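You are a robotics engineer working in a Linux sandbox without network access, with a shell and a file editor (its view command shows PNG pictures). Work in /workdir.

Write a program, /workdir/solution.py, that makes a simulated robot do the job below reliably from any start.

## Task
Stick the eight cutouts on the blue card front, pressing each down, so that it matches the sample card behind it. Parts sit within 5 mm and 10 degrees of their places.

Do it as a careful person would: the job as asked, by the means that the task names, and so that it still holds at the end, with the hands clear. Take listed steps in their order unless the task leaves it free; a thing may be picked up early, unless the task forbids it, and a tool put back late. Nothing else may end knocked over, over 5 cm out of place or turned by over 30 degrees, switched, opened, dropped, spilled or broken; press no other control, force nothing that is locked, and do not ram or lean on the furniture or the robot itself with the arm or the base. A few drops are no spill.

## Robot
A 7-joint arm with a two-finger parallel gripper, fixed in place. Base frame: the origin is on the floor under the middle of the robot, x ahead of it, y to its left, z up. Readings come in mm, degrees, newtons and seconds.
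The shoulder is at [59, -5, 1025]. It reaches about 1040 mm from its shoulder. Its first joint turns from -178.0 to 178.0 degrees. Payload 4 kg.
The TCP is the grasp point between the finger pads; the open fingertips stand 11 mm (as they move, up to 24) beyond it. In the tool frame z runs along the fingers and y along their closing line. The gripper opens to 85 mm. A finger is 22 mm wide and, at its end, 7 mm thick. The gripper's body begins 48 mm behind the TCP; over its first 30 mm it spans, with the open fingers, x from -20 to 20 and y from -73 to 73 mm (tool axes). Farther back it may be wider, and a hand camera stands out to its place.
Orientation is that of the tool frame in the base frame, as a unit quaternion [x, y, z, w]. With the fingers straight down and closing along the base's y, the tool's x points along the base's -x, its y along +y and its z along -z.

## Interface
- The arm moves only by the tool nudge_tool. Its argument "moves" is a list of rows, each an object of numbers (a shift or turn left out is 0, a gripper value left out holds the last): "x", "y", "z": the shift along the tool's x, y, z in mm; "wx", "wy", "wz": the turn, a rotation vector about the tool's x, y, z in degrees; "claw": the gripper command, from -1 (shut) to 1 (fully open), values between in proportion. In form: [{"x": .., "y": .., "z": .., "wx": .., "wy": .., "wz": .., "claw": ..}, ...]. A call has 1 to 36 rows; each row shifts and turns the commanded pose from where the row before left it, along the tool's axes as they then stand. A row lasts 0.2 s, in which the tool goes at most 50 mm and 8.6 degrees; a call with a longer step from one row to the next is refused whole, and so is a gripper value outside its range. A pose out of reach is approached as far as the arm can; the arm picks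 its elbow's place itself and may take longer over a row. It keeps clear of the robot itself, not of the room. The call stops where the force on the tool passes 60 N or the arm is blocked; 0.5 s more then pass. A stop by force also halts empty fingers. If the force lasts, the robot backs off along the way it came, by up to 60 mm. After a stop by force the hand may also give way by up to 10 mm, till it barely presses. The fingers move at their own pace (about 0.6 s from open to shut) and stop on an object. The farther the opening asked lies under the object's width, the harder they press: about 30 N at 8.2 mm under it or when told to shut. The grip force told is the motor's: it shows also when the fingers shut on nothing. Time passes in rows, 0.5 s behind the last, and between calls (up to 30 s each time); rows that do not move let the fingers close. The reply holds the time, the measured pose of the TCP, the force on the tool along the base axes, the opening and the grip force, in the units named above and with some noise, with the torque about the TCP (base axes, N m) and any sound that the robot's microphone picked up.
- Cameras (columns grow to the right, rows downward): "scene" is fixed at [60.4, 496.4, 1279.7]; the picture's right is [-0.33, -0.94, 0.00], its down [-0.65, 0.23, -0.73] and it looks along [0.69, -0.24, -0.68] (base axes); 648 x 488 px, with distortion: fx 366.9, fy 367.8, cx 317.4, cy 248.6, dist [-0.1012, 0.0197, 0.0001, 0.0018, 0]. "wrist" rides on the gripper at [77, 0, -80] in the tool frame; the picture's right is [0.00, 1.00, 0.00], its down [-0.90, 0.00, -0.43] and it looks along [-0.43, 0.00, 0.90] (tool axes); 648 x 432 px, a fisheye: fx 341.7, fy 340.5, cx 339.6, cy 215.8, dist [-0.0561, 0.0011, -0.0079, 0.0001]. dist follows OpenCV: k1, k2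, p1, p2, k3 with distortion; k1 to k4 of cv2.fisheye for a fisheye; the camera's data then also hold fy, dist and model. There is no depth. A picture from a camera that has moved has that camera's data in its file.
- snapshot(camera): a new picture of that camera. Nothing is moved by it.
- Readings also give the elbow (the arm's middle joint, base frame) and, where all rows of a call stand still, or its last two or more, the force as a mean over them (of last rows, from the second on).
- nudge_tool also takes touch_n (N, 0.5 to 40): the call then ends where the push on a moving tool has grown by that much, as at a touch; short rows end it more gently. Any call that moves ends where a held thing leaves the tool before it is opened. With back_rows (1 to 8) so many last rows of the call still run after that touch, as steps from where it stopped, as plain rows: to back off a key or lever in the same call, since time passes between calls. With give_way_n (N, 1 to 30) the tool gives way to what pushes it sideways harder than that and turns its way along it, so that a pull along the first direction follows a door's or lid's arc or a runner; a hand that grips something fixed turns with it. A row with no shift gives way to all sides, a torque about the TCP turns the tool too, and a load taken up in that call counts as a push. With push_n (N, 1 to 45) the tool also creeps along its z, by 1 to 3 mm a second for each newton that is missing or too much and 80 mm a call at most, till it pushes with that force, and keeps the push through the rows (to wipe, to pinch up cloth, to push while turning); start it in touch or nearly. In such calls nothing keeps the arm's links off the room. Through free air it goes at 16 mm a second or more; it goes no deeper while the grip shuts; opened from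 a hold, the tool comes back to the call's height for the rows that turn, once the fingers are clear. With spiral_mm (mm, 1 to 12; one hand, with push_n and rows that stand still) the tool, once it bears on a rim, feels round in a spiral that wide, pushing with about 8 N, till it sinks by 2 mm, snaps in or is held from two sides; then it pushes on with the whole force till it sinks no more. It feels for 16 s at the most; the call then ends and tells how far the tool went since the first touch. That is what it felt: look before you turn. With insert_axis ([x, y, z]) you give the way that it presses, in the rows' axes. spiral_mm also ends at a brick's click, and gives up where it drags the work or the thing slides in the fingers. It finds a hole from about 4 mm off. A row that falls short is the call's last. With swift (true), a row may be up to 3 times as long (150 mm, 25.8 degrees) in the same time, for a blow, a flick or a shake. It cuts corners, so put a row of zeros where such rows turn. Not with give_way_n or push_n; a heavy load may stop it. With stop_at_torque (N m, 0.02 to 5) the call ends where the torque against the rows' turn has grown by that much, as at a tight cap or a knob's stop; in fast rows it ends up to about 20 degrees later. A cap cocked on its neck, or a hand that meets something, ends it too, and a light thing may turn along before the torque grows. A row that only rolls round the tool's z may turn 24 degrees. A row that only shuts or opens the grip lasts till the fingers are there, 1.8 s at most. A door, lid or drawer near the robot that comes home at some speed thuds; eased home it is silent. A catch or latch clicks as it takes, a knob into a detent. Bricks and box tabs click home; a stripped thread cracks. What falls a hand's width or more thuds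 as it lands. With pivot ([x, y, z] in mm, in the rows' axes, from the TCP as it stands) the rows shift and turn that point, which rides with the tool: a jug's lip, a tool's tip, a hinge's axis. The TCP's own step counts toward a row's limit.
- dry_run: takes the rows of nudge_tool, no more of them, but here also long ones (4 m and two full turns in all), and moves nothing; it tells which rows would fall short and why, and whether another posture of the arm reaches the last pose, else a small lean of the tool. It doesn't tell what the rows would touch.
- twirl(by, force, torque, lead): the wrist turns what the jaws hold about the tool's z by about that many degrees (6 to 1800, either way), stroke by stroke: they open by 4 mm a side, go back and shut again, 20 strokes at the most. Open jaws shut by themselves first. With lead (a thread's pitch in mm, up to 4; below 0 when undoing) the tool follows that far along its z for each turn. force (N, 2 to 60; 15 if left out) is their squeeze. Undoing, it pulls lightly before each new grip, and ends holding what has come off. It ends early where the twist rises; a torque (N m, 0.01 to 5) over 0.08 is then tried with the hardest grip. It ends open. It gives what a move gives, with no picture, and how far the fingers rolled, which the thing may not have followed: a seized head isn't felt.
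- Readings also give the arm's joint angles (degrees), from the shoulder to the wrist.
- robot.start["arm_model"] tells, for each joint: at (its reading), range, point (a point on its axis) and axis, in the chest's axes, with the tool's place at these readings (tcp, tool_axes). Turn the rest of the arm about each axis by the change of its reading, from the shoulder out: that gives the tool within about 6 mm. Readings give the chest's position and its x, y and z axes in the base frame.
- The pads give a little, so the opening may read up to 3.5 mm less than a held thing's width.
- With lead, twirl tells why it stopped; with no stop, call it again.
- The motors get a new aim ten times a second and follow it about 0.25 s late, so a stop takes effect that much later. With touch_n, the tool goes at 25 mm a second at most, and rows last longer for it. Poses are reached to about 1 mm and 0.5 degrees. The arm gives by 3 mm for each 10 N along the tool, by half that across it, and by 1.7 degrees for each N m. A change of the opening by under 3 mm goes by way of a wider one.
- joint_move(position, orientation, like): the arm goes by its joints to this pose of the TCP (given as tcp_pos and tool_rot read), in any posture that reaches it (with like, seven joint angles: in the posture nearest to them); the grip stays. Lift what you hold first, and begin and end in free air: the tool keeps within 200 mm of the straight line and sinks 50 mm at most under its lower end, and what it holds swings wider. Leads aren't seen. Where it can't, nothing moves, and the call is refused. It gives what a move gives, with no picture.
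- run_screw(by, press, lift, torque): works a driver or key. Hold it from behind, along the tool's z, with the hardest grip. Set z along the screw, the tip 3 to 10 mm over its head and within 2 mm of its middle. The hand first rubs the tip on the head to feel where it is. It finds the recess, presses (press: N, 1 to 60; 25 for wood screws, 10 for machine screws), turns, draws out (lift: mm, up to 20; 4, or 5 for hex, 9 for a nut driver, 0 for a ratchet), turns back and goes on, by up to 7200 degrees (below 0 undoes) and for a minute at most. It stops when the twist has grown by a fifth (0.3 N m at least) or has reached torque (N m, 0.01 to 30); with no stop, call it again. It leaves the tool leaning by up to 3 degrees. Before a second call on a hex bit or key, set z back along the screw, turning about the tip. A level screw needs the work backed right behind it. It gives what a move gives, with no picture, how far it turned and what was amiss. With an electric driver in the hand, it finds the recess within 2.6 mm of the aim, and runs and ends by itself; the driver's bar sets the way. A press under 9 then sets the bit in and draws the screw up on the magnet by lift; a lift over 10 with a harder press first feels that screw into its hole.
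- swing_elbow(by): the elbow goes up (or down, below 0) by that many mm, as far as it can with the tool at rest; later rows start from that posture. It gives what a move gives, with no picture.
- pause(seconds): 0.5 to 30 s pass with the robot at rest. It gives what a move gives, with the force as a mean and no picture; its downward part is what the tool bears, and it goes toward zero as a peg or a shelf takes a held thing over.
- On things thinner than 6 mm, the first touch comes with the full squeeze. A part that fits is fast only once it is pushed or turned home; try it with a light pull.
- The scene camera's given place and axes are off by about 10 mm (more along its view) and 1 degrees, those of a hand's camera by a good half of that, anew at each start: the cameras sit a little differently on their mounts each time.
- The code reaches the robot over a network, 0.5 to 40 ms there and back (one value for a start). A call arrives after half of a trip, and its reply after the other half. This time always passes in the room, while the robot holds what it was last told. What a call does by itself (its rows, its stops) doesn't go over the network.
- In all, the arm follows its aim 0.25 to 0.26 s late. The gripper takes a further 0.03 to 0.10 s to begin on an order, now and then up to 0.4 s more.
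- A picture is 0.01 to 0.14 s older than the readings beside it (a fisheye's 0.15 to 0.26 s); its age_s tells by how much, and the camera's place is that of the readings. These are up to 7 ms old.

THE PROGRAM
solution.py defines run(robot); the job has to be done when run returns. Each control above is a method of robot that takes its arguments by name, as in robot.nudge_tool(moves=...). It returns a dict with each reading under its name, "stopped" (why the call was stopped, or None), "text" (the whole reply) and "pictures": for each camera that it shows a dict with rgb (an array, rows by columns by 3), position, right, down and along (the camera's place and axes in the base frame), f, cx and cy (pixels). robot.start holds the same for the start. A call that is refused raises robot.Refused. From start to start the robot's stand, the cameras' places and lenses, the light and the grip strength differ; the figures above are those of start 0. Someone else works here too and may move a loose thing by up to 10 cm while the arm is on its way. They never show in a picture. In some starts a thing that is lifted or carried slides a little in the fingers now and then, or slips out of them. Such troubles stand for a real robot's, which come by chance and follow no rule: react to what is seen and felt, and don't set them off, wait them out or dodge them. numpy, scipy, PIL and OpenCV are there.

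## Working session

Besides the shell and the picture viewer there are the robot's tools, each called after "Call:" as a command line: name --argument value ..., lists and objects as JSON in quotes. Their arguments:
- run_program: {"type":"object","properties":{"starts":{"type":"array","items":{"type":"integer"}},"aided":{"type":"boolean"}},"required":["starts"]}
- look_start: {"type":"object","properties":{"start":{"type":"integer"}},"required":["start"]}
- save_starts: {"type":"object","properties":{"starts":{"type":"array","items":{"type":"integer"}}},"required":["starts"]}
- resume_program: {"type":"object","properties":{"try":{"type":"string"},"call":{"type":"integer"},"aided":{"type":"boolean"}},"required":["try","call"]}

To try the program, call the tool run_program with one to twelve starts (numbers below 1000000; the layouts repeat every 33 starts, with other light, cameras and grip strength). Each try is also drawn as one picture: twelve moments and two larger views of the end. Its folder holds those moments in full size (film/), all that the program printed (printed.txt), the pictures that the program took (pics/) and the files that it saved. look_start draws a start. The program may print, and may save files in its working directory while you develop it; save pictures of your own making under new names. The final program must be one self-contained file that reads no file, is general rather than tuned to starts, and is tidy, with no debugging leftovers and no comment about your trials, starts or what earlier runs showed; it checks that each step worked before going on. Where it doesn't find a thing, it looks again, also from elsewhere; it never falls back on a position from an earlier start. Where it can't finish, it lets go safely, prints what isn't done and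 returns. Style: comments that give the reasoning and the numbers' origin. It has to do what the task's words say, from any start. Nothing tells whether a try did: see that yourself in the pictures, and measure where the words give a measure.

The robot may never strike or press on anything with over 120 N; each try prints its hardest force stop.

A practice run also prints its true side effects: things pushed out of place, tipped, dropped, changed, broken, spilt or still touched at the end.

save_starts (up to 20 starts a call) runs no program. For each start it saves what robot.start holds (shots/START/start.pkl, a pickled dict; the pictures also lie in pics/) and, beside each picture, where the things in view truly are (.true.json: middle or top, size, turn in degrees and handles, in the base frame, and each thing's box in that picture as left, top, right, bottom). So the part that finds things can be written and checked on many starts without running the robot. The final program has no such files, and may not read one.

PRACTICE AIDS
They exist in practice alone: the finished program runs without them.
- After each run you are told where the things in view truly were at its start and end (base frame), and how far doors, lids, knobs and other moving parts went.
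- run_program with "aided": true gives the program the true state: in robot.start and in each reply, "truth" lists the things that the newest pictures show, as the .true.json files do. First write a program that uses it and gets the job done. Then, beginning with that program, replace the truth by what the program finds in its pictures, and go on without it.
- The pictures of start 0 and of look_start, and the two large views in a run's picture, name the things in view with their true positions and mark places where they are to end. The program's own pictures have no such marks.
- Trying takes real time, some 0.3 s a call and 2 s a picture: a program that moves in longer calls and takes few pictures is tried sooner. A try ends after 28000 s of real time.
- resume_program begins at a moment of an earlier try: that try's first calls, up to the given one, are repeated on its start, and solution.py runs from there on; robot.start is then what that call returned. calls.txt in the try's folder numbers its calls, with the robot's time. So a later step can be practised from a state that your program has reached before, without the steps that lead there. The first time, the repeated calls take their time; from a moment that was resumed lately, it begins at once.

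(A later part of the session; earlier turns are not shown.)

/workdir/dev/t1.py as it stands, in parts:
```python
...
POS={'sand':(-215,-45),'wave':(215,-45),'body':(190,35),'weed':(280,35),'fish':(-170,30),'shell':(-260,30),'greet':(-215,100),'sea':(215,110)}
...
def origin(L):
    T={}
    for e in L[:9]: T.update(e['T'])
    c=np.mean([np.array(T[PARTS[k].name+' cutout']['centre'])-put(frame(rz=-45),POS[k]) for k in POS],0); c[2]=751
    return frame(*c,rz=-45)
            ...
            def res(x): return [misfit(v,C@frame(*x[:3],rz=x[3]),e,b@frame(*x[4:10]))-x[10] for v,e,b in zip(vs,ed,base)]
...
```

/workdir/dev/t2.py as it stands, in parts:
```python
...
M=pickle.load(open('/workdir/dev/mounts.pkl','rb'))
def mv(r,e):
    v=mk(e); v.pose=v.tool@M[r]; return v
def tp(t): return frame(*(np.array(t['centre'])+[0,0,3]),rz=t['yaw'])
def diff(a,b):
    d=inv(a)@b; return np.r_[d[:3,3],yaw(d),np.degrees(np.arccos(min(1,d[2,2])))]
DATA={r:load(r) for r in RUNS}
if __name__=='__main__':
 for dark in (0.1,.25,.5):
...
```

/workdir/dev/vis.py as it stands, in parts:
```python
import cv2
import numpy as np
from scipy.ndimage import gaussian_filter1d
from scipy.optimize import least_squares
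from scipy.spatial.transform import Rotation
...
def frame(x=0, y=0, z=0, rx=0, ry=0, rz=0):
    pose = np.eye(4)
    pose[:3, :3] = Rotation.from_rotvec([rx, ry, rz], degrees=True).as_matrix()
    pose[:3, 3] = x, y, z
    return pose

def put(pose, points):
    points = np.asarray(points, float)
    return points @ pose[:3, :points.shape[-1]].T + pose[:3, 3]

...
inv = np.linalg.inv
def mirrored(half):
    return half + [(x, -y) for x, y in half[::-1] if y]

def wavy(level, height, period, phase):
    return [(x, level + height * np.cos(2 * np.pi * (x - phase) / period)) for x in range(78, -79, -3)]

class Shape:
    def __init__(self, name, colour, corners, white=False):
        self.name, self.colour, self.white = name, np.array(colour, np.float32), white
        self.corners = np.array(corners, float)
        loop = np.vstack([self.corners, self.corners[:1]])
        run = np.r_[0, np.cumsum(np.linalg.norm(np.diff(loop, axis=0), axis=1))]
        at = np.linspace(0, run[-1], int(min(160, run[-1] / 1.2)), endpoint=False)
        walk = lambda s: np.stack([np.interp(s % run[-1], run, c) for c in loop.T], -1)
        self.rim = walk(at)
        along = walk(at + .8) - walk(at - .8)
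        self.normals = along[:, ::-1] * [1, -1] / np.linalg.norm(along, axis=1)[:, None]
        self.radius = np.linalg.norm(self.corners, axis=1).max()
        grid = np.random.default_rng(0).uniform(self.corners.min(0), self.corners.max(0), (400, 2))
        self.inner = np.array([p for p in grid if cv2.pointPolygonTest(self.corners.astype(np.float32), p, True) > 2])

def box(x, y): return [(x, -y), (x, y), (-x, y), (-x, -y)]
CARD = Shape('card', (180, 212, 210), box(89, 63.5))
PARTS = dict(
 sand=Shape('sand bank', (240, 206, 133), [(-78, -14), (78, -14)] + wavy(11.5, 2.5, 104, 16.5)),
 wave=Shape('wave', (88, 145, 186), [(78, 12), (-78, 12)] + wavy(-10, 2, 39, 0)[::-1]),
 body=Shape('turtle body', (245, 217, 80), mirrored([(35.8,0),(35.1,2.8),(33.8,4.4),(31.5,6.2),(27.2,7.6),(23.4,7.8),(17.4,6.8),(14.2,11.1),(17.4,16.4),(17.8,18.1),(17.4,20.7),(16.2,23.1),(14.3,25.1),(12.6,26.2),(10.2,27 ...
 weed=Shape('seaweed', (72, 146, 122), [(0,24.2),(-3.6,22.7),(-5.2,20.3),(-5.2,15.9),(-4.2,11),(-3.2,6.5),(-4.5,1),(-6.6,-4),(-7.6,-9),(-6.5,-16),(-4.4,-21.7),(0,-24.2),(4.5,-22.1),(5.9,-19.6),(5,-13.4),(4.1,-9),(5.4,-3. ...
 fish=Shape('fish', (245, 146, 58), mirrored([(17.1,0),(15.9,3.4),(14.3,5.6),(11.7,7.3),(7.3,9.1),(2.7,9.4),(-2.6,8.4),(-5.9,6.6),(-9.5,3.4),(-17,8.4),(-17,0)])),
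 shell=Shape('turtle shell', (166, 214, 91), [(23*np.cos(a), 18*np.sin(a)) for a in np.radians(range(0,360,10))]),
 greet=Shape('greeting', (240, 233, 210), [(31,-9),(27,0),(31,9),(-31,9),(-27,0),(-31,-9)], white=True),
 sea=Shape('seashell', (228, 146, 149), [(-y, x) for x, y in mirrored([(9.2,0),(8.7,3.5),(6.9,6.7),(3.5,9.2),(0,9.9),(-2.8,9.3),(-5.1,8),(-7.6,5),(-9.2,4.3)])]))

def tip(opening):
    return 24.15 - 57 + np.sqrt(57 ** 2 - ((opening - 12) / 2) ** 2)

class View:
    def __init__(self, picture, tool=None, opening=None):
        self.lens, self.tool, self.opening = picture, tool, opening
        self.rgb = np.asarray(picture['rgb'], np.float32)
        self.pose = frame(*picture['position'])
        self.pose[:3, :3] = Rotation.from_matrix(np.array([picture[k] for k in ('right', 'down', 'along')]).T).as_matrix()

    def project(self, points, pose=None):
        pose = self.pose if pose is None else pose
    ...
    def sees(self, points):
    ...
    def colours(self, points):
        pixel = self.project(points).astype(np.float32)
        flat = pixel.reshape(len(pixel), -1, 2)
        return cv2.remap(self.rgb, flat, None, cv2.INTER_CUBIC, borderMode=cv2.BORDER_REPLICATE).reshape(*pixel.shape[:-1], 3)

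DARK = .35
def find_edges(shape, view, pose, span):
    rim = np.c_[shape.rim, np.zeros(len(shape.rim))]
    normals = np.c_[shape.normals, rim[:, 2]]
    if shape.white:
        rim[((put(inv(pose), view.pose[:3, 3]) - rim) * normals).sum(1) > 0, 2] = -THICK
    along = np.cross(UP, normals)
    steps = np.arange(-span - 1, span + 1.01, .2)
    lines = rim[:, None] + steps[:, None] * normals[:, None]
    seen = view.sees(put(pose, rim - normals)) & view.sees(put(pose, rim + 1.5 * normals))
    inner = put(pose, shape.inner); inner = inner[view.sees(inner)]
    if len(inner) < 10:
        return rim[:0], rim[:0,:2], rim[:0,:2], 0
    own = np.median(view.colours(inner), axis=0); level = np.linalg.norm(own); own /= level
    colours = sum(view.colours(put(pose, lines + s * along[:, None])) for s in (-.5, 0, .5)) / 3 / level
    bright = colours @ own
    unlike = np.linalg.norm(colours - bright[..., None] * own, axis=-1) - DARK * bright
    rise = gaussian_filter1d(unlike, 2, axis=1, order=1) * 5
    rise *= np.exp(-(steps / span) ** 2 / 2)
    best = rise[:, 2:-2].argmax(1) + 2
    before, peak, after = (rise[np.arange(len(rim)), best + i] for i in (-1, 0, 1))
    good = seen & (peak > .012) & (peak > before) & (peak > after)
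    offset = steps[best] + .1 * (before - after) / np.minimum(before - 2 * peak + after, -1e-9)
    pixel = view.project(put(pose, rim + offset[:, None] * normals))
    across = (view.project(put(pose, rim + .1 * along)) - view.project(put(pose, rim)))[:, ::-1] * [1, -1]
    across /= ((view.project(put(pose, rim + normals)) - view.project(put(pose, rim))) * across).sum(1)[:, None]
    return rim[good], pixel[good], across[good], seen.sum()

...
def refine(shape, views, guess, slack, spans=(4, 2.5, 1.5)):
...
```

View /workdir/pics/a.png

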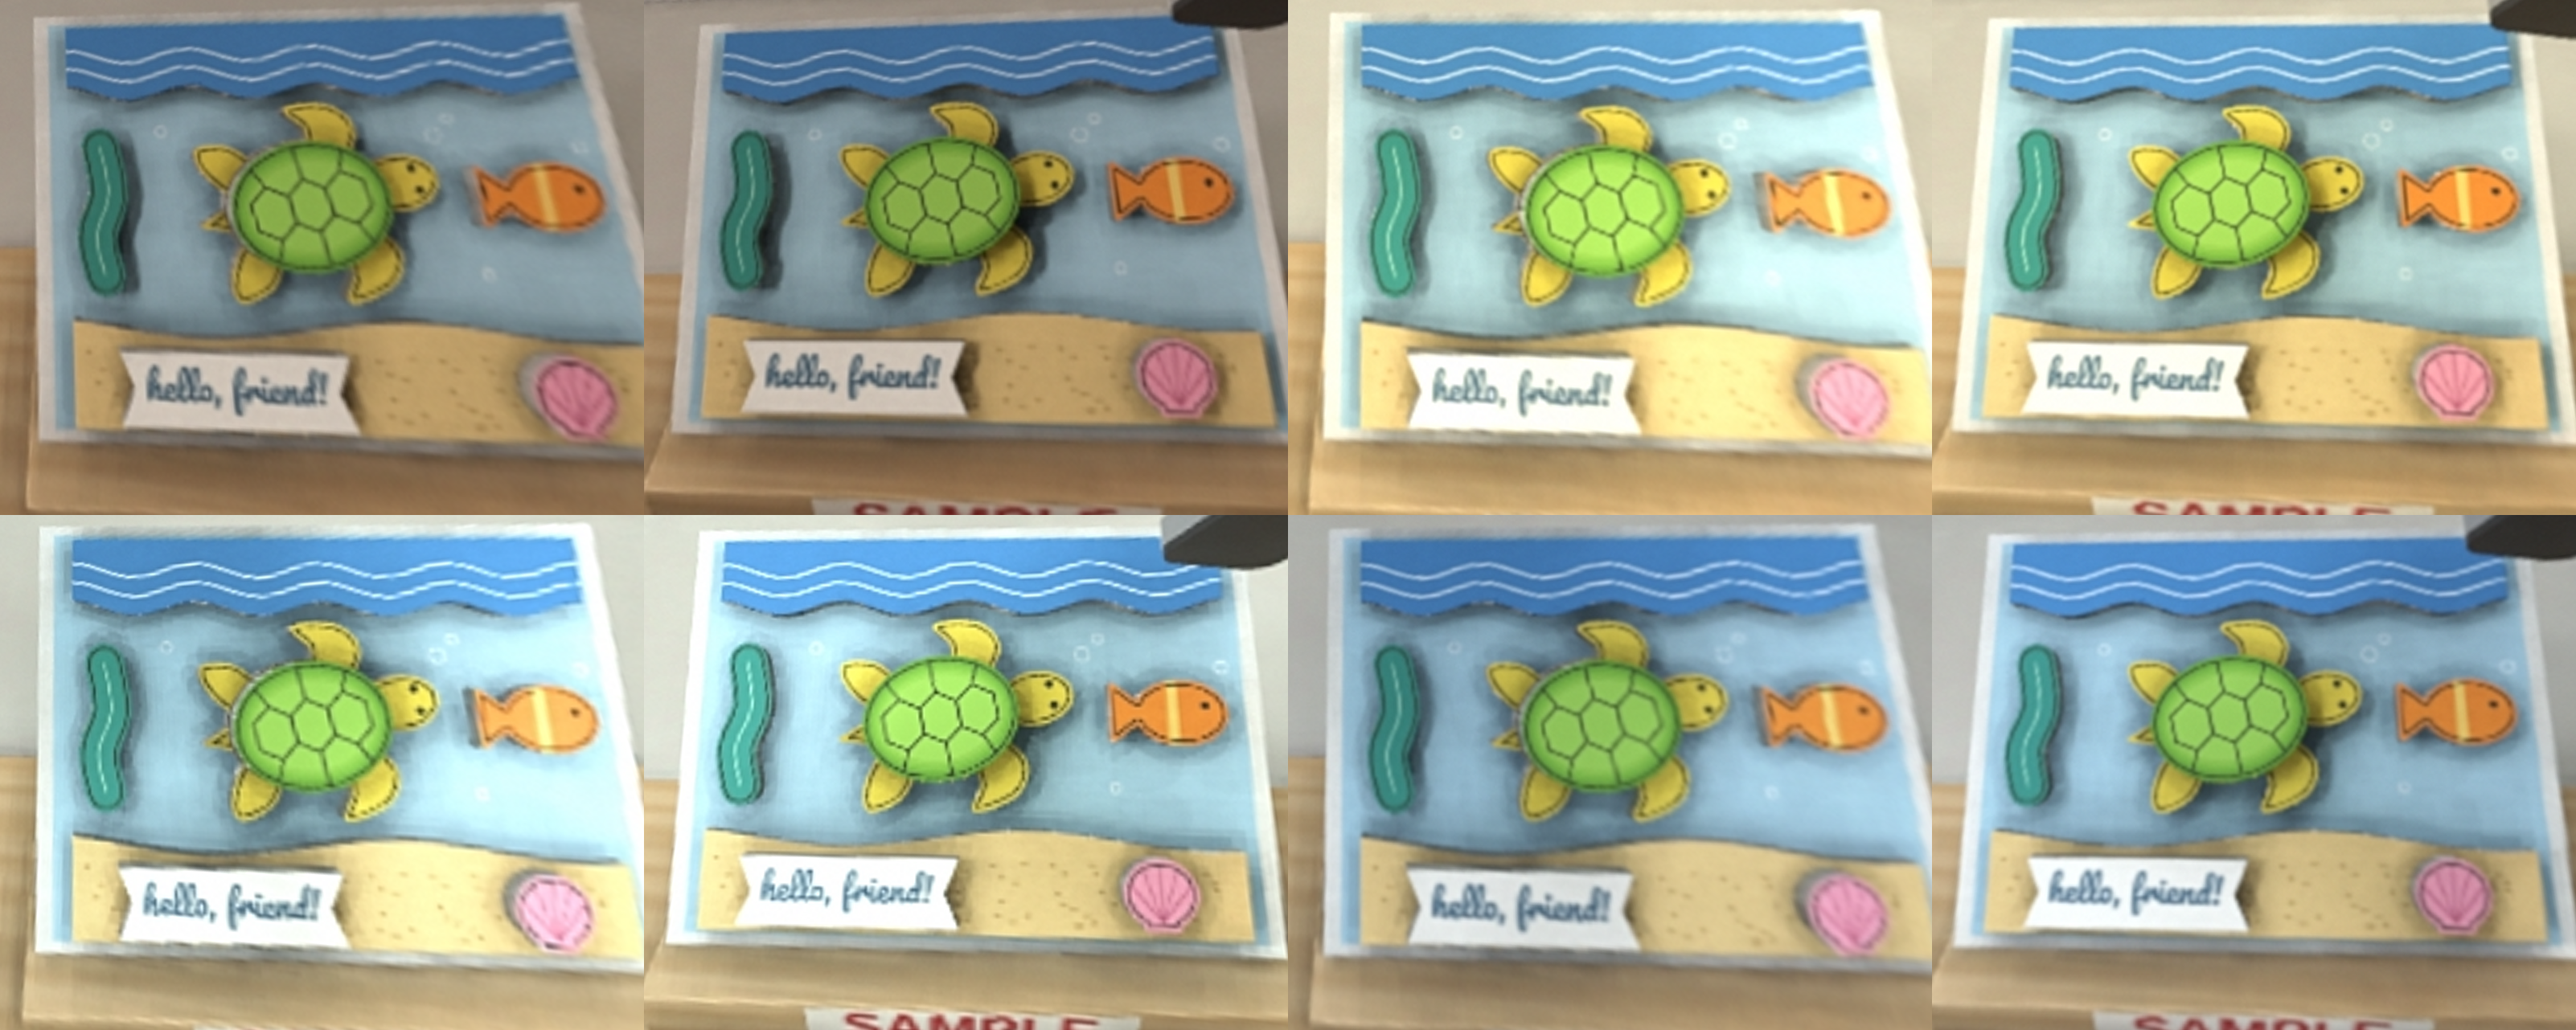

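```bash
cd /workdir/dev; python - <<'E'
s=open('vis.py').read()
a=s.index('class Shape'); b=s.index('def tip')
s=s[:a]+'''class Shape:
    def __init__(self, name, colour, corners, grips=(), inked=False, white=False, printed=False):
        self.name, self.colour, self.grips = name, np.array(colour, np.float32), grips
        self.inked, self.white, self.printed = inked, white, printed
        self.corners = np.array(corners, np.float32)
        self.area = cv2.contourArea(self.corners)
        loop = np.vstack([self.corners, self.corners[:1]])
        run = np.r_[0, np.cumsum(np.linalg.norm(np.diff(loop, axis=0), axis=1))]
        at = np.linspace(0, run[-1], int(min(200, run[-1])), endpoint=False)
        behind, self.rim, ahead = (np.stack([np.interp((at + s) % run[-1], run, c) for c in loop.T], -1) for s in (-.8, 0, .8))
        self.normals = (ahead - behind)[:, ::-1] * [1, -1] / np.linalg.norm(ahead - behind, axis=1)[:, None]
        self.radius = float(np.linalg.norm(self.corners, axis=1).max())
        step = np.sqrt(self.area / 500)
        grid = lattice(self.radius, self.radius, step).reshape(-1, 2)
        self.inner = grid[[self.depth(p) > 2 for p in grid]]

    def depth(self, point):
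        return cv2.pointPolygonTest(self.corners, (float(point[0]), float(point[1])), True)

def lattice(x, y, step):
    return step * np.stack(np.meshgrid(*(np.arange(-(r // step), r // step + 1) for r in (x, y))), -1)

CARD = Shape('card', (180, 212, 210), [(89, -63.5), (89, 63.5), (-89, 63.5), (-89, -63.5)])
CARD.normals = np.vstack([CARD.normals] + [(-side, 0) for side in (-1, 1) for _ in range(-54, 55, 3)])
CARD.rim = np.vstack([CARD.rim] + [(84.3 * side, y) for side in (-1, 1) for y in range(-54, 55, 3)])
WHITE = np.array([240, 233, 210.])
WEED = [(0.1,-24.5),(2,-23.9),(4,-22.8),(5.9,-19.6),(5.7,-16.1),(4.4,-9.7),(4.5,-5.9),(6.9,.9),(7.7,4.3),(7.9,7.3),(7.4,13.1),(5.6,20.5),(3.3,23.4)]
PARTS = dict(
 sand=Shape('sand bank', (240, 206, 133), [(-78, -14), (78, -14)] + wavy(11.5, 2.5, 104, 16.5)),
 wave=Shape('wave', (88, 145, 186), [(78, 12), (-78, 12)] + wavy(-10, 2, 39, 0)[::-1]),
 body=Shape('turtle body', (245, 217, 80), mirrored([(35.9,0),(35.2,2.5),(33.8,4.6),(31.4,6.4),(27.1,7.8),(23.5,8.1),(17.6,6.8),(14,10.6),(16,12.8),(17.7,16.5),(17.7,19.6),(16.4,22.8),(14.4,25),(11.8,26.7),(7.5,27.9),(2.6,28.7),(-1.1,28),(-.8,25.8),(1.4,23.1),(2.7,19),(1.4,17.8),(-5,18.3),(-12,17.5),(-16,16.3),(-20,20.2),(-22.8,21.5),(-27.2,22.6),(-31,22.3),(-32.1,19.8),(-31.4,15.4),(-29,10.9),(-26.2,7.4),(-28,3.3),(-36,0)]), inked=True),
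 weed=Shape('seaweed', (72, 146, 122), WEED + [(-x, -y) for x, y in WEED], inked=True),
 fish=Shape('fish', (245, 146, 58), mirrored([(17,0),(15.8,3.7),(14.3,5.6),(12.3,7.2),(8.3,9.2),(2.6,9.8),(-2.3,8.8),(-5.9,6.8),(-9.2,3.7),(-17,8.7)]), inked=True),
 shell=Shape('turtle shell', (166, 214, 91), [(23.1*np.cos(a), 18.2*np.sin(a)) for a in np.radians(range(0,360,10))], inked=True),
 greet=Shape('greeting', WHITE, [(31,-9),(27,0),(31,9),(-31,9),(-27,0),(-31,-9)], white=True, printed=True),
 sea=Shape('seashell', (228, 146, 149), [(-y, x) for x, y in mirrored([(9.5,0),(8.9,3.5),(6.9,7.1),(3.6,9.5),(0,10.2),(-2.5,9.7),(-5.3,8.3),(-7.9,5.3),(-9.4,4.4)])], inked=True, printed=True))

'''+s[b:]
s=s.replace("own = np.median(view.colours(inner), axis=0); level = np.linalg.norm(own); own /= level",
"own = np.median(view.colours(inner), axis=0); level = np.linalg.norm(own) + 1\n    own = WHITE / np.linalg.norm(WHITE) if shape is CARD else own / level")
s=s.replace("- DARK * bright","- (.1 if shape.inked else .35) * bright")
s+='''

def colour_match(rgb, colour):
    seen, own = np.log(np.clip(rgb, 0, 255) + 10), np.log(colour + 10)
    trust = np.where(rgb > 250, .01, 1)
    gain = np.clip((trust * (seen - own)).sum(-1) / trust.sum(-1), np.log(.3), np.log(1.4))
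    off = seen - np.minimum(own + gain[..., None], np.log(265))
    return np.exp(-(off ** 2).sum(-1) / .13 ** 2 / 2)

def search(shape, view, plane, reach, turns=(-180, 180), grain=1., hidden=None):
    size = np.ceil(shape.radius / grain) + 4
    grid = lattice(reach + size * grain, reach + size * grain, grain)
    points = put(plane, grid)
    rgb, seen = view.colours(points), view.sees(points)
    logs = cv2.GaussianBlur(np.log(np.maximum(rgb, 0) + 10), (0, 0), .8)
    logs -= .6 * logs.mean(-1, keepdims=True)
    slope = np.gradient(logs, axis=1) + 1j * np.gradient(logs, axis=0)
    edges = (slope ** 2).sum(-1) / ((abs(slope) ** 2).sum(-1) + .015 ** 2)
    layers = (np.dstack([colour_match(rgb, shape.colour), edges.real, edges.imag]) * seen[..., None]).astype(np.float32)
    best = -1, None
    for turn in np.arange(*turns, min(15, np.degrees(2.5 * grain / shape.radius))):
        spin = frame(rz=turn)[:2, :2].T
        stencil = np.zeros((2 * int(size) + 1,) * 2 + (3,), np.float32)
        def mark(points, layer, weights):
            column, row = np.round(points @ spin / grain + size).astype(int).T
            np.add.at(stencil, (row, column, layer), weights / len(points))
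        double = (shape.normals @ spin @ [1, 1j]) ** 2
        mark(shape.inner, 0, .5)
        mark(shape.rim + 3 * grain * shape.normals, 0, -.2)
        mark(shape.rim, 1, .5 * double.real)
        mark(shape.rim, 2, .5 * double.imag)
        _, score, _, (column, row) = cv2.minMaxLoc(cv2.matchTemplate(layers, stencil, cv2.TM_CCORR))
        if score > best[0]:
            best = score, plane @ frame(*grid[row + int(size), column + int(size)], rz=turn)
    return best
'''
open('vis.py','w').write(s)
E
cat > t6.py <<'E'
from t2 import *
for r in RUNS:
    L=DATA[r]; C=origin(L); t0=time.time(); out=[]
    for k,s in PARTS.items():
        true=C@frame(*POS[k],11); row=[]
        for i,u in ((7,-220),(8,220)):
            v=mv(r,L[i]); sc,p=search(s,v,C@frame(u,30,8),150,grain=1+s.radius/100)
            p,q,b=refine(s,[v],p,[5,5,.01,.01,.01,10]); cm=np.median(colour_match(v.colours(put(p,s.inner)),s.colour))
            d=diff(true,p); ok=np.hypot(*d[:2])<6
            row.append(('OK ' if ok else '-- ')+'%.2f q%.2f c%.2f %4d'%(sc,q,cm,d[3]))
        print(r,k.ljust(6),sorted(row)[::-1])
    print(time.time()-t0)
E
python t6.py | sort -k2,2 -s
```

```text
52.55399537086487
52.93143272399902
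52.28871512413025
52.74899435043335
52.3075635433197
52.4567174911499
51.48273968696594
52.53515577316284
014_start2 body   ['OK 0.87 q0.80 c0.98    0', '-- 0.14 q0.14 c0.00   -5']
014_start7 body   ['OK 0.83 q0.74 c0.92    0', '-- 0.13 q0.12 c0.00 -175']
014_start8 body   ['OK 0.89 q0.92 c1.00    0', '-- 0.15 q0.08 c0.00  -18']
014_start15 body   ['OK 0.58 q0.84 c0.38    0', '-- 0.13 q0.05 c0.00    2']
014_start18 body   ['OK 0.86 q0.78 c0.97    0', '-- 0.13 q0.18 c0.00   -8']
014_start31 body   ['OK 0.82 q0.76 c0.90    0', '-- 0.12 q0.10 c0.00  137']
014_start1 body   ['OK 0.82 q0.76 c0.91    0', '-- 0.13 q0.06 c0.00    5']
014_start11 body   ['OK 0.69 q0.81 c0.61    0', '-- 0.14 q0.19 c0.00   -8']
014_start2 fish   ['OK 0.79 q0.80 c0.89   -1', '-- 0.27 q0.40 c0.00   57']
014_start7 fish   ['OK 0.77 q0.70 c0.79    0', '-- 0.27 q0.29 c0.00  101']
014_start8 fish   ['OK 0.69 q0.75 c0.76   -1', '-- 0.27 q0.47 c0.00   35']
014_start15 fish   ['OK 0.60 q0.77 c0.46    0', '-- 0.26 q0.38 c0.12  -95']
014_start18 fish   ['OK 0.80 q0.72 c0.91   -1', '-- 0.30 q0.30 c0.22 -101']
014_start31 fish   ['OK 0.75 q0.74 c0.77   -1', '-- 0.34 q0.26 c0.33  -97']
014_start1 fish   ['OK 0.71 q0.72 c0.69    0', '-- 0.27 q0.25 c0.14  -98']
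014_start11 fish   ['OK 0.67 q0.79 c0.53   -1', '-- 0.29 q0.31 c0.20  -99']
014_start2 greet  ['OK 0.85 q0.98 c0.92  179', '-- 0.55 q0.39 c0.97    0']
014_start7 greet  ['OK 0.76 q0.98 c0.77 -179', '-- 0.55 q0.42 c0.98   90']
014_start8 greet  ['OK 0.82 q0.98 c0.84  179', '-- 0.54 q0.41 c0.97   90']
014_start15 greet  ['OK 0.68 q0.91 c0.58  179', '-- 0.49 q0.42 c0.90    0']
014_start18 greet  ['OK 0.87 q0.81 c0.97 -179', '-- 0.54 q0.50 c0.71   89']
014_start31 greet  ['OK 0.79 q0.85 c0.84  179', '-- 0.54 q0.43 c0.98   89']
014_start1 greet  ['OK 0.76 q0.93 c0.75 -179', '-- 0.54 q0.41 c0.99    0']
014_start11 greet  ['OK 0.63 q1.00 c0.58 -179', '-- 0.48 q0.42 c0.65  -83']
014_start2 sand   ['OK 0.76 q0.92 c0.98    0', '-- 0.64 q0.19 c0.83  174']
014_start7 sand   ['OK 0.76 q0.92 c0.93    0', '-- 0.61 q0.50 c0.73    0']
014_start8 sand   ['OK 0.75 q0.89 c0.99    0', '-- 0.68 q0.41 c0.92  175']
014_start15 sand   ['OK 0.72 q0.82 c0.86    0', '-- 0.53 q0.50 c0.53  175']
014_start18 sand   ['OK 0.76 q0.93 c0.97    0', '-- 0.65 q0.20 c0.85  174']
014_start31 sand   ['OK 0.75 q0.92 c0.93    0', '-- 0.61 q0.38 c0.71  175']
014_start1 sand   ['OK 0.70 q0.92 c0.84    0', '-- 0.64 q0.37 c0.81 -178']
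014_start11 sand   ['OK 0.68 q0.88 c0.68    0', '-- 0.52 q0.47 c0.47  174']
014_start2 sea    ['OK 0.83 q0.94 c0.88    0', '-- 0.34 q0.55 c0.00 -122']
014_start7 sea    ['OK 0.78 q0.97 c0.78   -1', '-- 0.34 q0.48 c0.00  102']
014_start8 sea    ['OK 0.88 q1.00 c0.98    0', '-- 0.37 q0.56 c0.00 -121']
014_start15 sea    ['OK 0.70 q0.98 c0.64    0', '-- 0.35 q0.65 c0.00 -123']
014_start18 sea    ['OK 0.85 q0.98 c0.93    0', '-- 0.35 q0.45 c0.00  103']
014_start31 sea    ['OK 0.80 q1.00 c0.84    2', '-- 0.34 q0.39 c0.00 -122']
014_start1 sea    ['OK 0.83 q1.00 c0.87    0', '-- 0.36 q0.61 c0.00 -107']
014_start11 sea    ['OK 0.69 q1.00 c0.59    0', '-- 0.34 q0.48 c0.00 -124']
014_start2 shell  ['OK 0.95 q1.00 c0.97  179', '-- 0.29 q0.65 c0.02    3']
014_start7 shell  ['OK 0.91 q1.00 c0.89  179', '-- 0.28 q0.71 c0.05    3']
014_start8 shell  ['OK 0.95 q1.00 c0.98  179', '-- 0.30 q0.83 c0.07    2']
014_start15 shell  ['OK 0.84 q1.00 c0.75  179', '-- 0.41 q0.81 c0.34  178']
014_start18 shell  ['OK 0.95 q1.00 c0.96  179', '-- 0.29 q0.74 c0.02    2']
014_start31 shell  ['OK 0.94 q1.00 c0.93  179', '-- 0.29 q0.67 c0.05    2']
014_start1 shell  ['OK 0.91 q1.00 c0.90  179', '-- 0.30 q0.72 c0.07    3']
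014_start11 shell  ['OK 0.80 q1.00 c0.66  179', '-- 0.33 q0.61 c0.16    3']
014_start2 wave   ['OK 0.85 q0.94 c0.86    0', '-- 0.39 q0.56 c0.00  179']
014_start7 wave   ['OK 0.81 q0.94 c0.67    0', '-- 0.39 q0.56 c0.00  179']
014_start8 wave   ['OK 0.86 q0.94 c0.96    0', '-- 0.40 q0.55 c0.00  179']
014_start15 wave   ['OK 0.82 q0.94 c0.67    0', '-- 0.38 q0.56 c0.00  179']
014_start18 wave   ['OK 0.86 q0.94 c0.93    0', '-- 0.40 q0.60 c0.00  179']
014_start31 wave   ['OK 0.84 q0.97 c0.82    0', '-- 0.38 q0.58 c0.00  179']
014_start1 wave   ['OK 0.85 q0.97 c0.79    0', '-- 0.40 q0.54 c0.00  179']
014_start11 wave   ['OK 0.79 q0.94 c0.55    0', '-- 0.39 q0.56 c0.00 -179']
014_start2 weed   ['OK 0.93 q0.97 c0.94  179', '-- 0.43 q0.28 c0.29  -85']
014_start7 weed   ['OK 0.89 q0.97 c0.84  179', '-- 0.45 q0.30 c0.49  -86']
014_start8 weed   ['OK 0.94 q0.99 c0.97  179', '-- 0.48 q0.28 c0.32  -86']
014_start15 weed   ['OK 0.85 q0.95 c0.73    0', '-- 0.46 q0.31 c0.56  -84']
014_start18 weed   ['OK 0.94 q0.97 c0.96  179', '-- 0.45 q0.30 c0.25  -86']
014_start31 weed   ['OK 0.91 q0.97 c0.88  179', '-- 0.45 q0.33 c0.33  -85']
014_start1 weed   ['OK 0.91 q0.96 c0.90  179', '-- 0.52 q0.33 c0.66  -86']
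014_start11 weed   ['OK 0.81 q1.00 c0.66  179', '-- 0.45 q0.29 c0.51  -85']
```

```bash
cd /workdir/dev; python - <<'E'
s=open('vis.py').read()
a=s.index('def search')
s=s[:a]+'''def search(shape, view, plane, reach, turns=(-180, 180), grain=1., hidden=None):
    margin = int(shape.radius / grain) + 2
    grid = lattice(reach + margin * grain, reach + margin * grain, grain)
    points = put(plane, grid)
    rgb, seen = view.colours(points), view.sees(points)
    logs = cv2.GaussianBlur(np.log(np.maximum(rgb, 0) + 10), (0, 0), .8)
    logs -= .6 * logs.mean(-1, keepdims=True)
    slope = np.gradient(logs, axis=1) + 1j * np.gradient(logs, axis=0)
    edges = (slope ** 2).sum(-1) / ((abs(slope) ** 2).sum(-1) + .015 ** 2)
    layers = np.array([colour_match(rgb, shape.colour * view.tint), edges.real, edges.imag], np.float32) * seen
    size = (fft.next_fast_len(len(grid), real=True),) * 2
    layers = fft.rfft2(layers, size)
    best = -1, None
    for turn in np.arange(*turns, min(15, np.degrees(2.5 * grain / shape.radius))):
        spin = frame(rz=turn)[:2, :2].T
        double = (shape.normals @ spin @ [1, 1j]) ** 2
        stencil = np.zeros((3, *size), np.float32)
        for layer, spots, weights in zip(stencil, (shape.inner, shape.rim, shape.rim), (1, double.real, double.imag)):
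            column, row = np.round(spots @ spin / grain).astype(int).T
            np.add.at(layer, (-row, -column), weights / len(spots) / 2)
        scores = fft.irfft2((layers * fft.rfft2(stencil)).sum(0), size)[margin:len(grid) - margin, margin:len(grid) - margin]
        _, score, _, (column, row) = cv2.minMaxLoc(scores)
        if score > best[0]:
            best = score, plane @ frame(*grid[row + margin, column + margin], rz=turn)
    return best
'''
s=s.replace("import numpy as np\n","import numpy as np\nfrom scipy import fft\n").replace("self.rgb = np.asarray","self.tint = np.ones(3)\n        self.rgb = np.asarray")
open('vis.py','w').write(s)
s=open('t2.py').read()
s=s.replace("v.pose=v.tool@M[r]; return v","v.pose=v.tool@M[r]; v.tint=TINT.get(r,np.ones(3)); return v").replace("def mv","TINT={}\ndef mv")
s=s.replace("if __name__","""for r in RUNS:
    L=DATA[r]; c=np.vstack([mv(r,L[i]).colours(put(origin(L),CARD.inner))[mv(r,L[i]).sees(put(origin(L),CARD.inner))] for i in (0,1,2,3,4,9)]); c=c[c.max(1)<245]/CARD.colour
    TINT[r]=np.median(c/c.mean(1,keepdims=True),0)
if __name__""")
open('t2.py','w').write(s)
s=open('t6.py').read().replace("s.colour))","s.colour*v.tint))").replace("print(time.time()-t0)","print(time.time()-t0,TINT[r])")
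open('t6.py','w').write(s)
E
python t6.py | sort -k2,2 -s | awk 'NR<=8 || /sand|greet|body|fish/'
cat > t7.py <<'E'
from t2 import *
# sample: coarse search in the overview, then refinement in the close views
for r in RUNS:
    L=DATA[r]; C=origin(L); t0=time.time(); v=mv(r,L[0]); res=[]
    for side in (0,180):
        for lean in (30,40,50,60,70):
            for foot in range(80,181,10):
                pl=C@frame(rz=side)@frame(0,foot,0,rx=lean)@frame(0,70)
                sc,p=search(CARD,v,pl,60,(-4,5),3.); res.append((sc,side,lean,foot,p))
    res.sort(key=lambda x:-x[0]); print(r,[(round(x[0],2),*x[1:4]) for x in res[:4]],[round(x[0],2) for x in res if x[1]==180][0],time.time()-t0)
    p=res[0][4]; show=lambda p:np.r_[(inv(C)@p)[:3,3],Rotation.from_matrix((inv(C)@p)[:3,:3]).as_rotvec(degrees=True)]
    print('  ',show(p)); p,q,b=refine(CARD,[v],p,[10]*6,(6,4,3)); print('  ',show(p),q)
    p,q,b=refine(CARD,[mv(r,L[i]) for i in (5,6)],p,[10]*6,(6,4,2.5,1.5)); print('  ',show(p),q)
E
python t7.py
```

```text
3.687415599822998 [0.93 0.98 1.08]
4.083801507949829 [0.94 1.   1.07]
3.9047980308532715 [0.96 0.98 1.06]
3.758179187774658 [0.97 1.01 1.03]
3.7938570976257324 [0.99 0.97 1.04]
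4.444220781326294 [1.   0.97 1.03]
4.066869258880615 [1.01 1.   1.  ]
3.8137736320495605 [1.01 0.97 1.01]
014_start2 body   ['OK 0.88 q0.80 c0.99    0', '-- 0.14 q0.14 c0.00   -5']
014_start7 body   ['OK 0.88 q0.74 c0.99    0', '-- 0.13 q0.12 c0.00 -175']
014_start8 body   ['OK 0.89 q0.92 c1.00    0', '-- 0.16 q0.08 c0.00  -18']
014_start15 body   ['OK 0.70 q0.84 c0.64    0', '-- 0.14 q0.05 c0.00    2']
014_start18 body   ['OK 0.88 q0.78 c0.99    0', '-- 0.14 q0.07 c0.00  -24']
014_start31 body   ['OK 0.88 q0.76 c0.99    0', '-- 0.13 q0.07 c0.00  -30']
014_start1 body   ['OK 0.87 q0.76 c0.99    0', '-- 0.13 q0.12 c0.00   -3']
014_start11 body   ['OK 0.88 q0.81 c0.97    0', '-- 0.14 q0.19 c0.00   -8']
014_start2 fish   ['OK 0.81 q0.80 c0.93   -1', '-- 0.27 q0.40 c0.00   57']
014_start7 fish   ['OK 0.82 q0.70 c0.93    0', '-- 0.27 q0.22 c0.11  -96']
014_start8 fish   ['OK 0.70 q0.75 c0.77   -1', '-- 0.27 q0.38 c0.13  -96']
014_start15 fish   ['OK 0.68 q0.77 c0.66    0', '-- 0.33 q0.38 c0.23  -95']
014_start18 fish   ['OK 0.81 q0.72 c0.93   -1', '-- 0.31 q0.30 c0.18 -101']
014_start31 fish   ['OK 0.80 q0.74 c0.91   -1', '-- 0.37 q0.26 c0.33  -97']
014_start1 fish   ['OK 0.77 q0.72 c0.86    0', '-- 0.30 q0.25 c0.17  -98']
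014_start11 fish   ['OK 0.82 q0.79 c0.92   -1', '-- 0.35 q0.31 c0.30  -99']
014_start2 greet  ['OK 0.89 q0.98 c0.97  179', '-- 0.64 q0.39 c0.95    0']
014_start7 greet  ['OK 0.88 q0.98 c0.98 -179', '-- 0.65 q0.38 c0.95   90']
014_start8 greet  ['OK 0.83 q0.98 c0.84  179', '-- 0.65 q0.34 c0.98  179']
014_start15 greet  ['OK 0.87 q0.91 c0.96  179', '-- 0.65 q0.42 c0.98    0']
014_start18 greet  ['OK 0.89 q0.81 c0.98 -179', '-- 0.65 q0.38 c0.96   90']
014_start31 greet  ['OK 0.87 q0.85 c0.96  179', '-- 0.65 q0.38 c0.98   89']
014_start1 greet  ['OK 0.86 q0.93 c0.91 -179', '-- 0.65 q0.37 c0.97   90']
014_start11 greet  ['OK 0.88 q1.00 c0.96 -179', '-- 0.65 q0.36 c0.98   89']
014_start2 sand   ['OK 0.94 q0.92 c1.00    0', '-- 0.81 q0.41 c0.94  175']
014_start7 sand   ['OK 0.94 q0.92 c0.99    0', '-- 0.81 q0.35 c0.93  175']
014_start8 sand   ['OK 0.93 q0.89 c1.00    0', '-- 0.80 q0.47 c0.91  175']
014_start15 sand   ['OK 0.92 q0.82 c0.98    0', '-- 0.78 q0.50 c0.87  175']
014_start18 sand   ['OK 0.94 q0.93 c0.99    0', '-- 0.81 q0.56 c0.95    0']
014_start31 sand   ['OK 0.94 q0.92 c1.00    0', '-- 0.79 q0.38 c0.89  175']
014_start1 sand   ['OK 0.92 q0.92 c0.97    0', '-- 0.81 q0.52 c0.92  175']
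014_start11 sand   ['OK 0.94 q0.88 c0.99    0', '-- 0.78 q0.47 c0.88  174']
014_start2 [(0.49, 0, 30, 180), (0.48, 0, 30, 170), (0.48, 0, 60, 180), (0.47, 0, 70, 180)] 0.26 1.2017204761505127
   [ 12.   222.44  24.5   30.     0.02  -0.07]
   [ 10.11 222.02  19.89  46.71   3.15   1.8 ] 0.5081967213114754
   [  7.9  221.82  19.14  47.26   3.93   2.61] 0.18613138686131386
014_start7 [(0.49, 0, 30, 180), (0.47, 0, 60, 180), (0.47, 0, 30, 170), (0.47, 0, 30, 160)] 0.28 1.1528425216674805
   [  9.   222.44  24.5   30.     0.02  -0.07]
   [  8.16 221.81  21.    48.1    3.47   1.91] 0.39226519337016574
   [  7.58 229.21  14.81  52.18   0.79   0.9 ] 0.17153284671532848
014_start8 [(0.53, 0, 30, 180), (0.53, 0, 30, 170), (0.52, 0, 60, 180), (0.51, 0, 30, 160)] 0.3 1.200103998184204
   [  9.   222.44  24.5   30.     0.02  -0.07]
   [  8.66 217.26  26.4   50.71  -0.21   0.13] 0.5287958115183246
   [  7.2  219.16  20.64  61.81  -0.83   1.43] 0.14963503649635038
014_start15 [(0.46, 0, 30, 180), (0.45, 0, 60, 170), (0.44, 0, 70, 180), (0.44, 0, 60, 180)] 0.3 1.139566421508789
   [ 12.   219.84  23.    30.     0.02  -0.07]
   [ 10.96 220.91  15.45  49.84   1.79   0.89] 0.4941860465116279
   [ 10.05 217.31  14.53  58.84   2.62   0.85] 0.1624087591240876
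014_start18 [(0.48, 0, 30, 180), (0.46, 0, 30, 170), (0.46, 0, 70, 180), (0.46, 0, 60, 170)] 0.28 1.0850086212158203
   [ 12.   222.44  24.5   30.     0.02  -0.07]
   [  8.62 216.38  21.98  51.45   3.53   1.64] 0.4915254237288136
   [  7.93 214.65  18.03  62.29   3.29   0.35] 0.145985401459854
014_start31 [(0.51, 0, 30, 180), (0.51, 0, 70, 180), (0.5, 0, 60, 170), (0.49, 0, 30, 170)] 0.32 1.072314739227295
   [ 15.   219.84  23.    30.     0.02  -0.07]
   [ 12.14 216.97  17.54  50.85  -0.09   0.13] 0.3924731182795699
   [ 12.16 211.83  17.17  60.44   2.98   1.22] 0.14548802946593
014_start1 [(0.51, 0, 30, 180), (0.5, 0, 30, 170), (0.5, 0, 60, 180), (0.49, 0, 70, 180)] 0.28 1.0788750648498535
   [ 12.   222.44  24.5   30.     0.02  -0.07]
   [ 10.88 221.1   20.13  47.1    3.04   1.63] 0.3064516129032258
   [  8.68 219.9   18.43  52.22   4.75   2.47] 0.14963503649635038
014_start11 [(0.48, 0, 30, 180), (0.48, 0, 30, 170), (0.47, 0, 60, 170), (0.47, 0, 50, 180)] 0.27 1.0771901607513428
   [ 12.   222.44  24.5   30.     0.02  -0.07]
   [  9.7  217.98  22.33  48.64   3.67   2.04] 0.2640449438202247
   [  7.38 220.3   16.22  57.98   2.57   0.95] 0.17335766423357665
```

```bash
cd /workdir/dev; cat > t7.py <<'E'
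from t2 import *
import copy
SAMPLE=copy.copy(CARD); SAMPLE.colour=WHITE; SAMPLE.inner=CARD.rim[:200]-2*CARD.normals[:200]
for r in RUNS:
    L=DATA[r]; C=origin(L); t0=time.time(); v=mv(r,L[0]); res=[]
    for side in (0,180):
        for lean in range(30,76,5):
            for foot in range(80,181,7):
                pl=C@frame(rz=side)@frame(0,foot,0,rx=lean)@frame(0,70)
                sc,p=search(SAMPLE,v,pl,40,(0,1),2.); res.append((sc,side,lean,foot,p))
    res.sort(key=lambda x:-x[0]); print(r,[(round(x[0],2),*x[1:4]) for x in res[:5]],[round(x[0],2) for x in res if x[1]==180][0],time.time()-t0)
    p=res[0][4]; show=lambda p:np.r_[(inv(C)@p)[:3,3],Rotation.from_matrix((inv(C)@p)[:3,:3]).as_rotvec(degrees=True)]
    print('  ',show(p)); p,q,b=refine(CARD,[v],p,[10]*6,(6,4,3)); print('  ',show(p),q)
    p,q,b=refine(CARD,[mv(r,L[i]) for i in (5,6)],p,[10]*6,(6,4,2.5,1.5)); print('  ',show(p),q)
E
python t7.py
```

```text
014_start2 [(0.61, 0, 45, 101), (0.6, 0, 55, 108), (0.59, 0, 40, 94), (0.59, 0, 40, 87), (0.59, 0, 50, 108)] 0.45 4.221477270126343
   [  0.   164.64  63.64  45.     0.    -0.  ]
   [ -0.31 161.82  66.85  49.97   0.17   0.02] 0.8636363636363636
   [  0.3  161.78  66.52  50.04   0.17   0.12] 0.9625468164794008
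014_start7 [(0.63, 0, 50, 108), (0.63, 0, 45, 101), (0.61, 0, 40, 94), (0.61, 0, 40, 87), (0.6, 0, 60, 108)] 0.46 4.119753837585449
   [  0.   161.99  64.35  50.     0.     0.  ]
   [ -0.38 161.22  66.36  50.77   0.12   0.02] 0.8524590163934426
   [ -0.15 161.72  65.89  49.68   0.42   0.3 ] 0.9106145251396648
014_start8 [(0.64, 0, 45, 101), (0.63, 0, 40, 87), (0.62, 0, 60, 108), (0.62, 0, 45, 94), (0.61, 0, 55, 108)] 0.52 4.3040385246276855
   [ -0.   164.64  63.64  45.     0.    -0.  ]
   [ -0.31 159.5   68.83  51.71   0.08  -0.08] 0.8
   [  0.11 161.49  66.3   50.16   0.32   0.08] 0.9143389199255121
014_start15 [(0.55, 0, 40, 94), (0.55, 0, 45, 101), (0.54, 0, 35, 80), (0.54, 0, 40, 87), (0.53, 0, 50, 108)] 0.45 4.240807771682739
   [  0.   167.54  61.71  40.    -0.    -0.  ]
   [ -0.34 160.3   68.07  50.74   0.31   0.12] 0.9161290322580645
   [  0.23 161.36  66.2   49.68   0.24   0.08] 0.8657844990548205
014_start18 [(0.56, 0, 45, 101), (0.56, 0, 40, 94), (0.55, 0, 40, 87), (0.54, 0, 35, 80), (0.54, 0, 50, 108)] 0.44 4.437088251113892
   [  0.   164.64  63.64  45.     0.    -0.  ]
   [  0.1  161.14  67.22  50.51  -0.2   -0.12] 0.8930817610062893
   [  0.   161.71  65.97  50.18   0.17   0.09] 0.9376181474480151
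014_start31 [(0.59, 0, 40, 94), (0.59, 0, 45, 101), (0.58, 0, 35, 80), (0.58, 0, 40, 101), (0.57, 0, 50, 108)] 0.51 4.369390249252319
   [ -0.   167.54  61.71  40.    -0.    -0.  ]
   [ -1.14 161.23  66.79  50.4    0.03   0.17] 0.8682634730538922
   [ -0.14 161.56  65.83  50.02   0.17   0.2 ] 0.8651252408477842
014_start1 [(0.63, 0, 45, 101), (0.61, 0, 40, 87), (0.61, 0, 40, 94), (0.61, 0, 50, 108), (0.61, 0, 55, 108)] 0.49 4.3589112758636475
   [  0.   164.64  63.64  45.     0.    -0.  ]
   [ -0.25 160.98  67.06  50.78  -0.05  -0.08] 0.7796610169491526
   [ -0.1  161.93  66.17  49.83   0.11   0.1 ] 0.8488805970149254
014_start11 [(0.62, 0, 45, 101), (0.61, 0, 40, 87), (0.6, 0, 40, 94), (0.6, 0, 55, 108), (0.59, 0, 50, 108)] 0.45 4.3858067989349365
   [  0.   164.64  63.64  45.     0.    -0.  ]
   [ -0.16 158.86  68.77  52.33   0.13   0.03] 0.7052023121387283
   [  0.4  161.39  66.29  49.32   0.47   0.14] 0.8161350844277674
```

```bash
cd /workdir/dev; cat >> vis.py <<'E'


def print_of(shape, view, pose):
    points = put(pose, lattice(shape.radius, shape.radius, .4))
    light = np.log(np.maximum(view.colours(points).mean(-1), 0) + 10)
    return cv2.GaussianBlur(light, (0, 0), .8) - cv2.GaussianBlur(light, (0, 0), 3), view.sees(points)

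def turn_by_print(shape, view, pose, reference, turns):
    face = np.array([[shape.depth(p) > 1.8 for p in row] for row in lattice(shape.radius, shape.radius, .4)])
    def unlike(x):
        ink, seen = print_of(shape, view, pose @ frame(x[0], x[1], rz=x[2] * 10))
        keep = face & seen
        return -np.corrcoef(ink[keep], reference[keep])[0, 1]
    first = min(([0, 0, turn / 10] for turn in turns), key=unlike)
    fit = minimize(unlike, first, method='Nelder-Mead', options=dict(initial_simplex=first + .4 * np.eye(4, 3), xatol=.03, fatol=.002))
    return pose @ frame(rz=fit.x[2] * 10), -fit.fun
E
sed -i 's/import least_squares/import least_squares, minimize/' vis.py
cat > t8.py <<'E'
from t2 import *
R={k:[] for k in PARTS}
for r in RUNS:
    L=DATA[r]; C=origin(L); vs=[mv(r,L[i]) for i in (5,6)]
    S,q,b=refine(CARD,vs,C@frame(0,161,66,rx=50),[10]*6,(6,4,2.5,1.5))
    for k,s in PARTS.items():
        sc,p=search(s,vs[1],S@frame(z=8),75,(-90,90) if k in('weed','shell','greet') else (-180,180),grain=1+s.radius/100)
        z=12 if k in('shell','greet','sea') else 6
        p=p@frame(z=z-8)
        p,q,b=refine(s,vs,p,[5,5,.01,.01,.01,10]); R[k].append(np.r_[diff(S,p)[:4],sc,q])
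        if s.printed:
            ref=print_of(s,vs[1],p)[0]; out=[]
            for tag in ('hover','low','over','released'):
                n=s.name+' cutout'; e=[e for e in L if e['tag']==n+' '+tag][0]; v=mv(r,e); true=tp(e['T'][n])
                t0=time.time(); p1,q,b=refine(s,[v],true,[3,3,.01,.01,.01,10]); p2,c=turn_by_print(s,v,p1,ref,range(0,360,10) if k=='sea' else (0,180)); p3,c3=turn_by_print(s,v,p1,ref,(180,))
                out.append('%s edge %.1f print %.1f c%.2f/%.2f'%(tag,diff(true,p1)[3],diff(true,p2)[3]+diff(S,p)[3],c,c3))
            print(r,k,out,round(time.time()-t0,2))
for k in R: X=np.array(R[k]); print(k,X.mean(0),X.std(0),X.min(0)[4:])
E
python t8.py
```

```text
014_start2 greet ['hover edge -0.1 print -0.1 c0.93/0.27', 'low edge -0.0 print -0.2 c0.93/0.28', 'over edge -0.6 print -0.4 c0.90/0.27', 'released edge 0.0 print -0.1 c0.93/0.29'] 1.01
014_start2 sea ['hover edge -0.1 print 0.4 c0.87/0.43', 'low edge 0.3 print 0.0 c0.85/0.45', 'over edge 2.8 print 1.0 c0.73/0.34', 'released edge 0.2 print -0.3 c0.82/0.41'] 0.23
014_start7 greet ['hover edge 0.0 print 0.1 c0.92/0.29', 'low edge 0.0 print 0.0 c0.93/0.29', 'over edge -0.1 print 0.1 c0.88/0.26', 'released edge 0.3 print 0.2 c0.93/0.29'] 1.05
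014_start7 sea ['hover edge 0.2 print 3.8 c0.90/0.50', 'low edge -0.2 print 3.4 c0.89/0.48', 'over edge -0.2 print 3.4 c0.81/0.43', 'released edge -0.8 print 3.6 c0.86/0.47'] 0.25
014_start8 greet ['hover edge -0.0 print -0.2 c0.90/0.26', 'low edge -0.0 print -0.1 c0.93/0.27', 'over edge -0.5 print -0.6 c0.92/0.27', 'released edge 0.0 print -0.0 c0.94/0.29'] 1.38
014_start8 sea ['hover edge -0.1 print 2.3 c0.87/0.52', 'low edge -0.0 print 2.2 c0.85/0.51', 'over edge 0.6 print 3.0 c0.81/0.46', 'released edge -0.7 print 2.0 c0.85/0.50'] 0.21
014_start15 greet ['hover edge 0.0 print -0.2 c0.90/0.27', 'low edge -0.1 print -0.3 c0.89/0.29', 'over edge -0.4 print -0.5 c0.87/0.28', 'released edge 0.3 print -0.1 c0.91/0.29'] 0.98
014_start15 sea ['hover edge 0.3 print 4.1 c0.81/0.46', 'low edge -0.6 print 4.6 c0.83/0.43', 'over edge 1.1 print 4.6 c0.89/0.55', 'released edge -0.4 print 4.0 c0.84/0.46'] 0.22
014_start18 greet ['hover edge -0.1 print -0.4 c0.92/0.28', 'low edge -0.1 print -0.4 c0.93/0.29', 'over edge -0.1 print -0.4 c0.91/0.27', 'released edge 0.2 print -0.2 c0.93/0.29'] 0.98
014_start18 sea ['hover edge -0.1 print 2.1 c0.90/0.53', 'low edge -0.3 print 2.5 c0.90/0.49', 'over edge 0.3 print 2.7 c0.86/0.46', 'released edge 0.0 print 3.0 c0.87/0.50'] 0.25
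014_start31 greet ['hover edge 0.0 print 0.1 c0.93/0.30', 'low edge 0.1 print 0.0 c0.94/0.30', 'over edge 0.0 print 0.2 c0.91/0.28', 'released edge 0.1 print 0.0 c0.93/0.30'] 1.08
014_start31 sea ['hover edge -0.3 print 5.4 c0.88/0.52', 'low edge -0.2 print 5.0 c0.89/0.50', 'over edge -0.8 print 4.9 c0.87/0.49', 'released edge -0.4 print 4.4 c0.85/0.47'] 0.24
014_start1 greet ['hover edge 0.0 print 0.1 c0.93/0.29', 'low edge -0.0 print -0.0 c0.94/0.32', 'over edge -0.2 print -0.4 c0.90/0.30', 'released edge -0.2 print -0.1 c0.94/0.31'] 1.13
014_start1 sea ['hover edge 0.0 print -0.1 c0.84/0.49', 'low edge 0.0 print -1.0 c0.76/0.45', 'over edge 4.2 print 0.9 c0.79/0.48', 'released edge 0.1 print -0.7 c0.83/0.54'] 0.22
014_start11 greet ['hover edge 0.1 print -0.4 c0.91/0.30', 'low edge -0.1 print -0.4 c0.92/0.32', 'over edge -0.2 print -0.5 c0.89/0.28', 'released edge 0.1 print -0.3 c0.93/0.31'] 1.19
014_start11 sea ['hover edge 0.0 print 9.4 c0.87/0.41', 'low edge -0.1 print 9.4 c0.87/0.42', 'over edge 0.4 print 9.5 c0.83/0.40', 'released edge -0.0 print 9.2 c0.88/0.44'] 0.22
sand [ -0.14 -43.92   6.    -0.07   0.72   0.99] [0.06 0.11 0.   0.03 0.01 0.01] [0.71 0.96]
wave [ 0.07 46.1   6.    0.05  0.82  0.99] [0.07 0.07 0.   0.04 0.02 0.01] [0.8  0.98]
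body [-3.36  2.62  6.   11.93  0.58  0.78] [0.18 0.12 0.   0.13 0.01 0.03] [0.57 0.72]
weed [-67.88   0.36   6.    -0.19   0.9    0.75] [0.11 0.09 0.   0.17 0.01 0.04] [0.89 0.71]
fish [59.52  3.74  6.    0.29  0.83  0.92] [0.13 0.07 0.   0.29 0.02 0.03] [0.8  0.87]
shell [-7.97  1.78 12.   12.73  0.82  0.98] [0.1  0.07 0.   0.3  0.01 0.01] [0.8  0.97]
greet [-34.16 -46.39  12.    -0.06   0.85   0.79] [0.08 0.12 0.   0.09 0.01 0.04] [0.83 0.69]
sea [ 52.07 -45.55  12.     1.63   0.93   0.99] [0.27 0.1  0.   1.38 0.01 0.01] [0.92 0.97]
```

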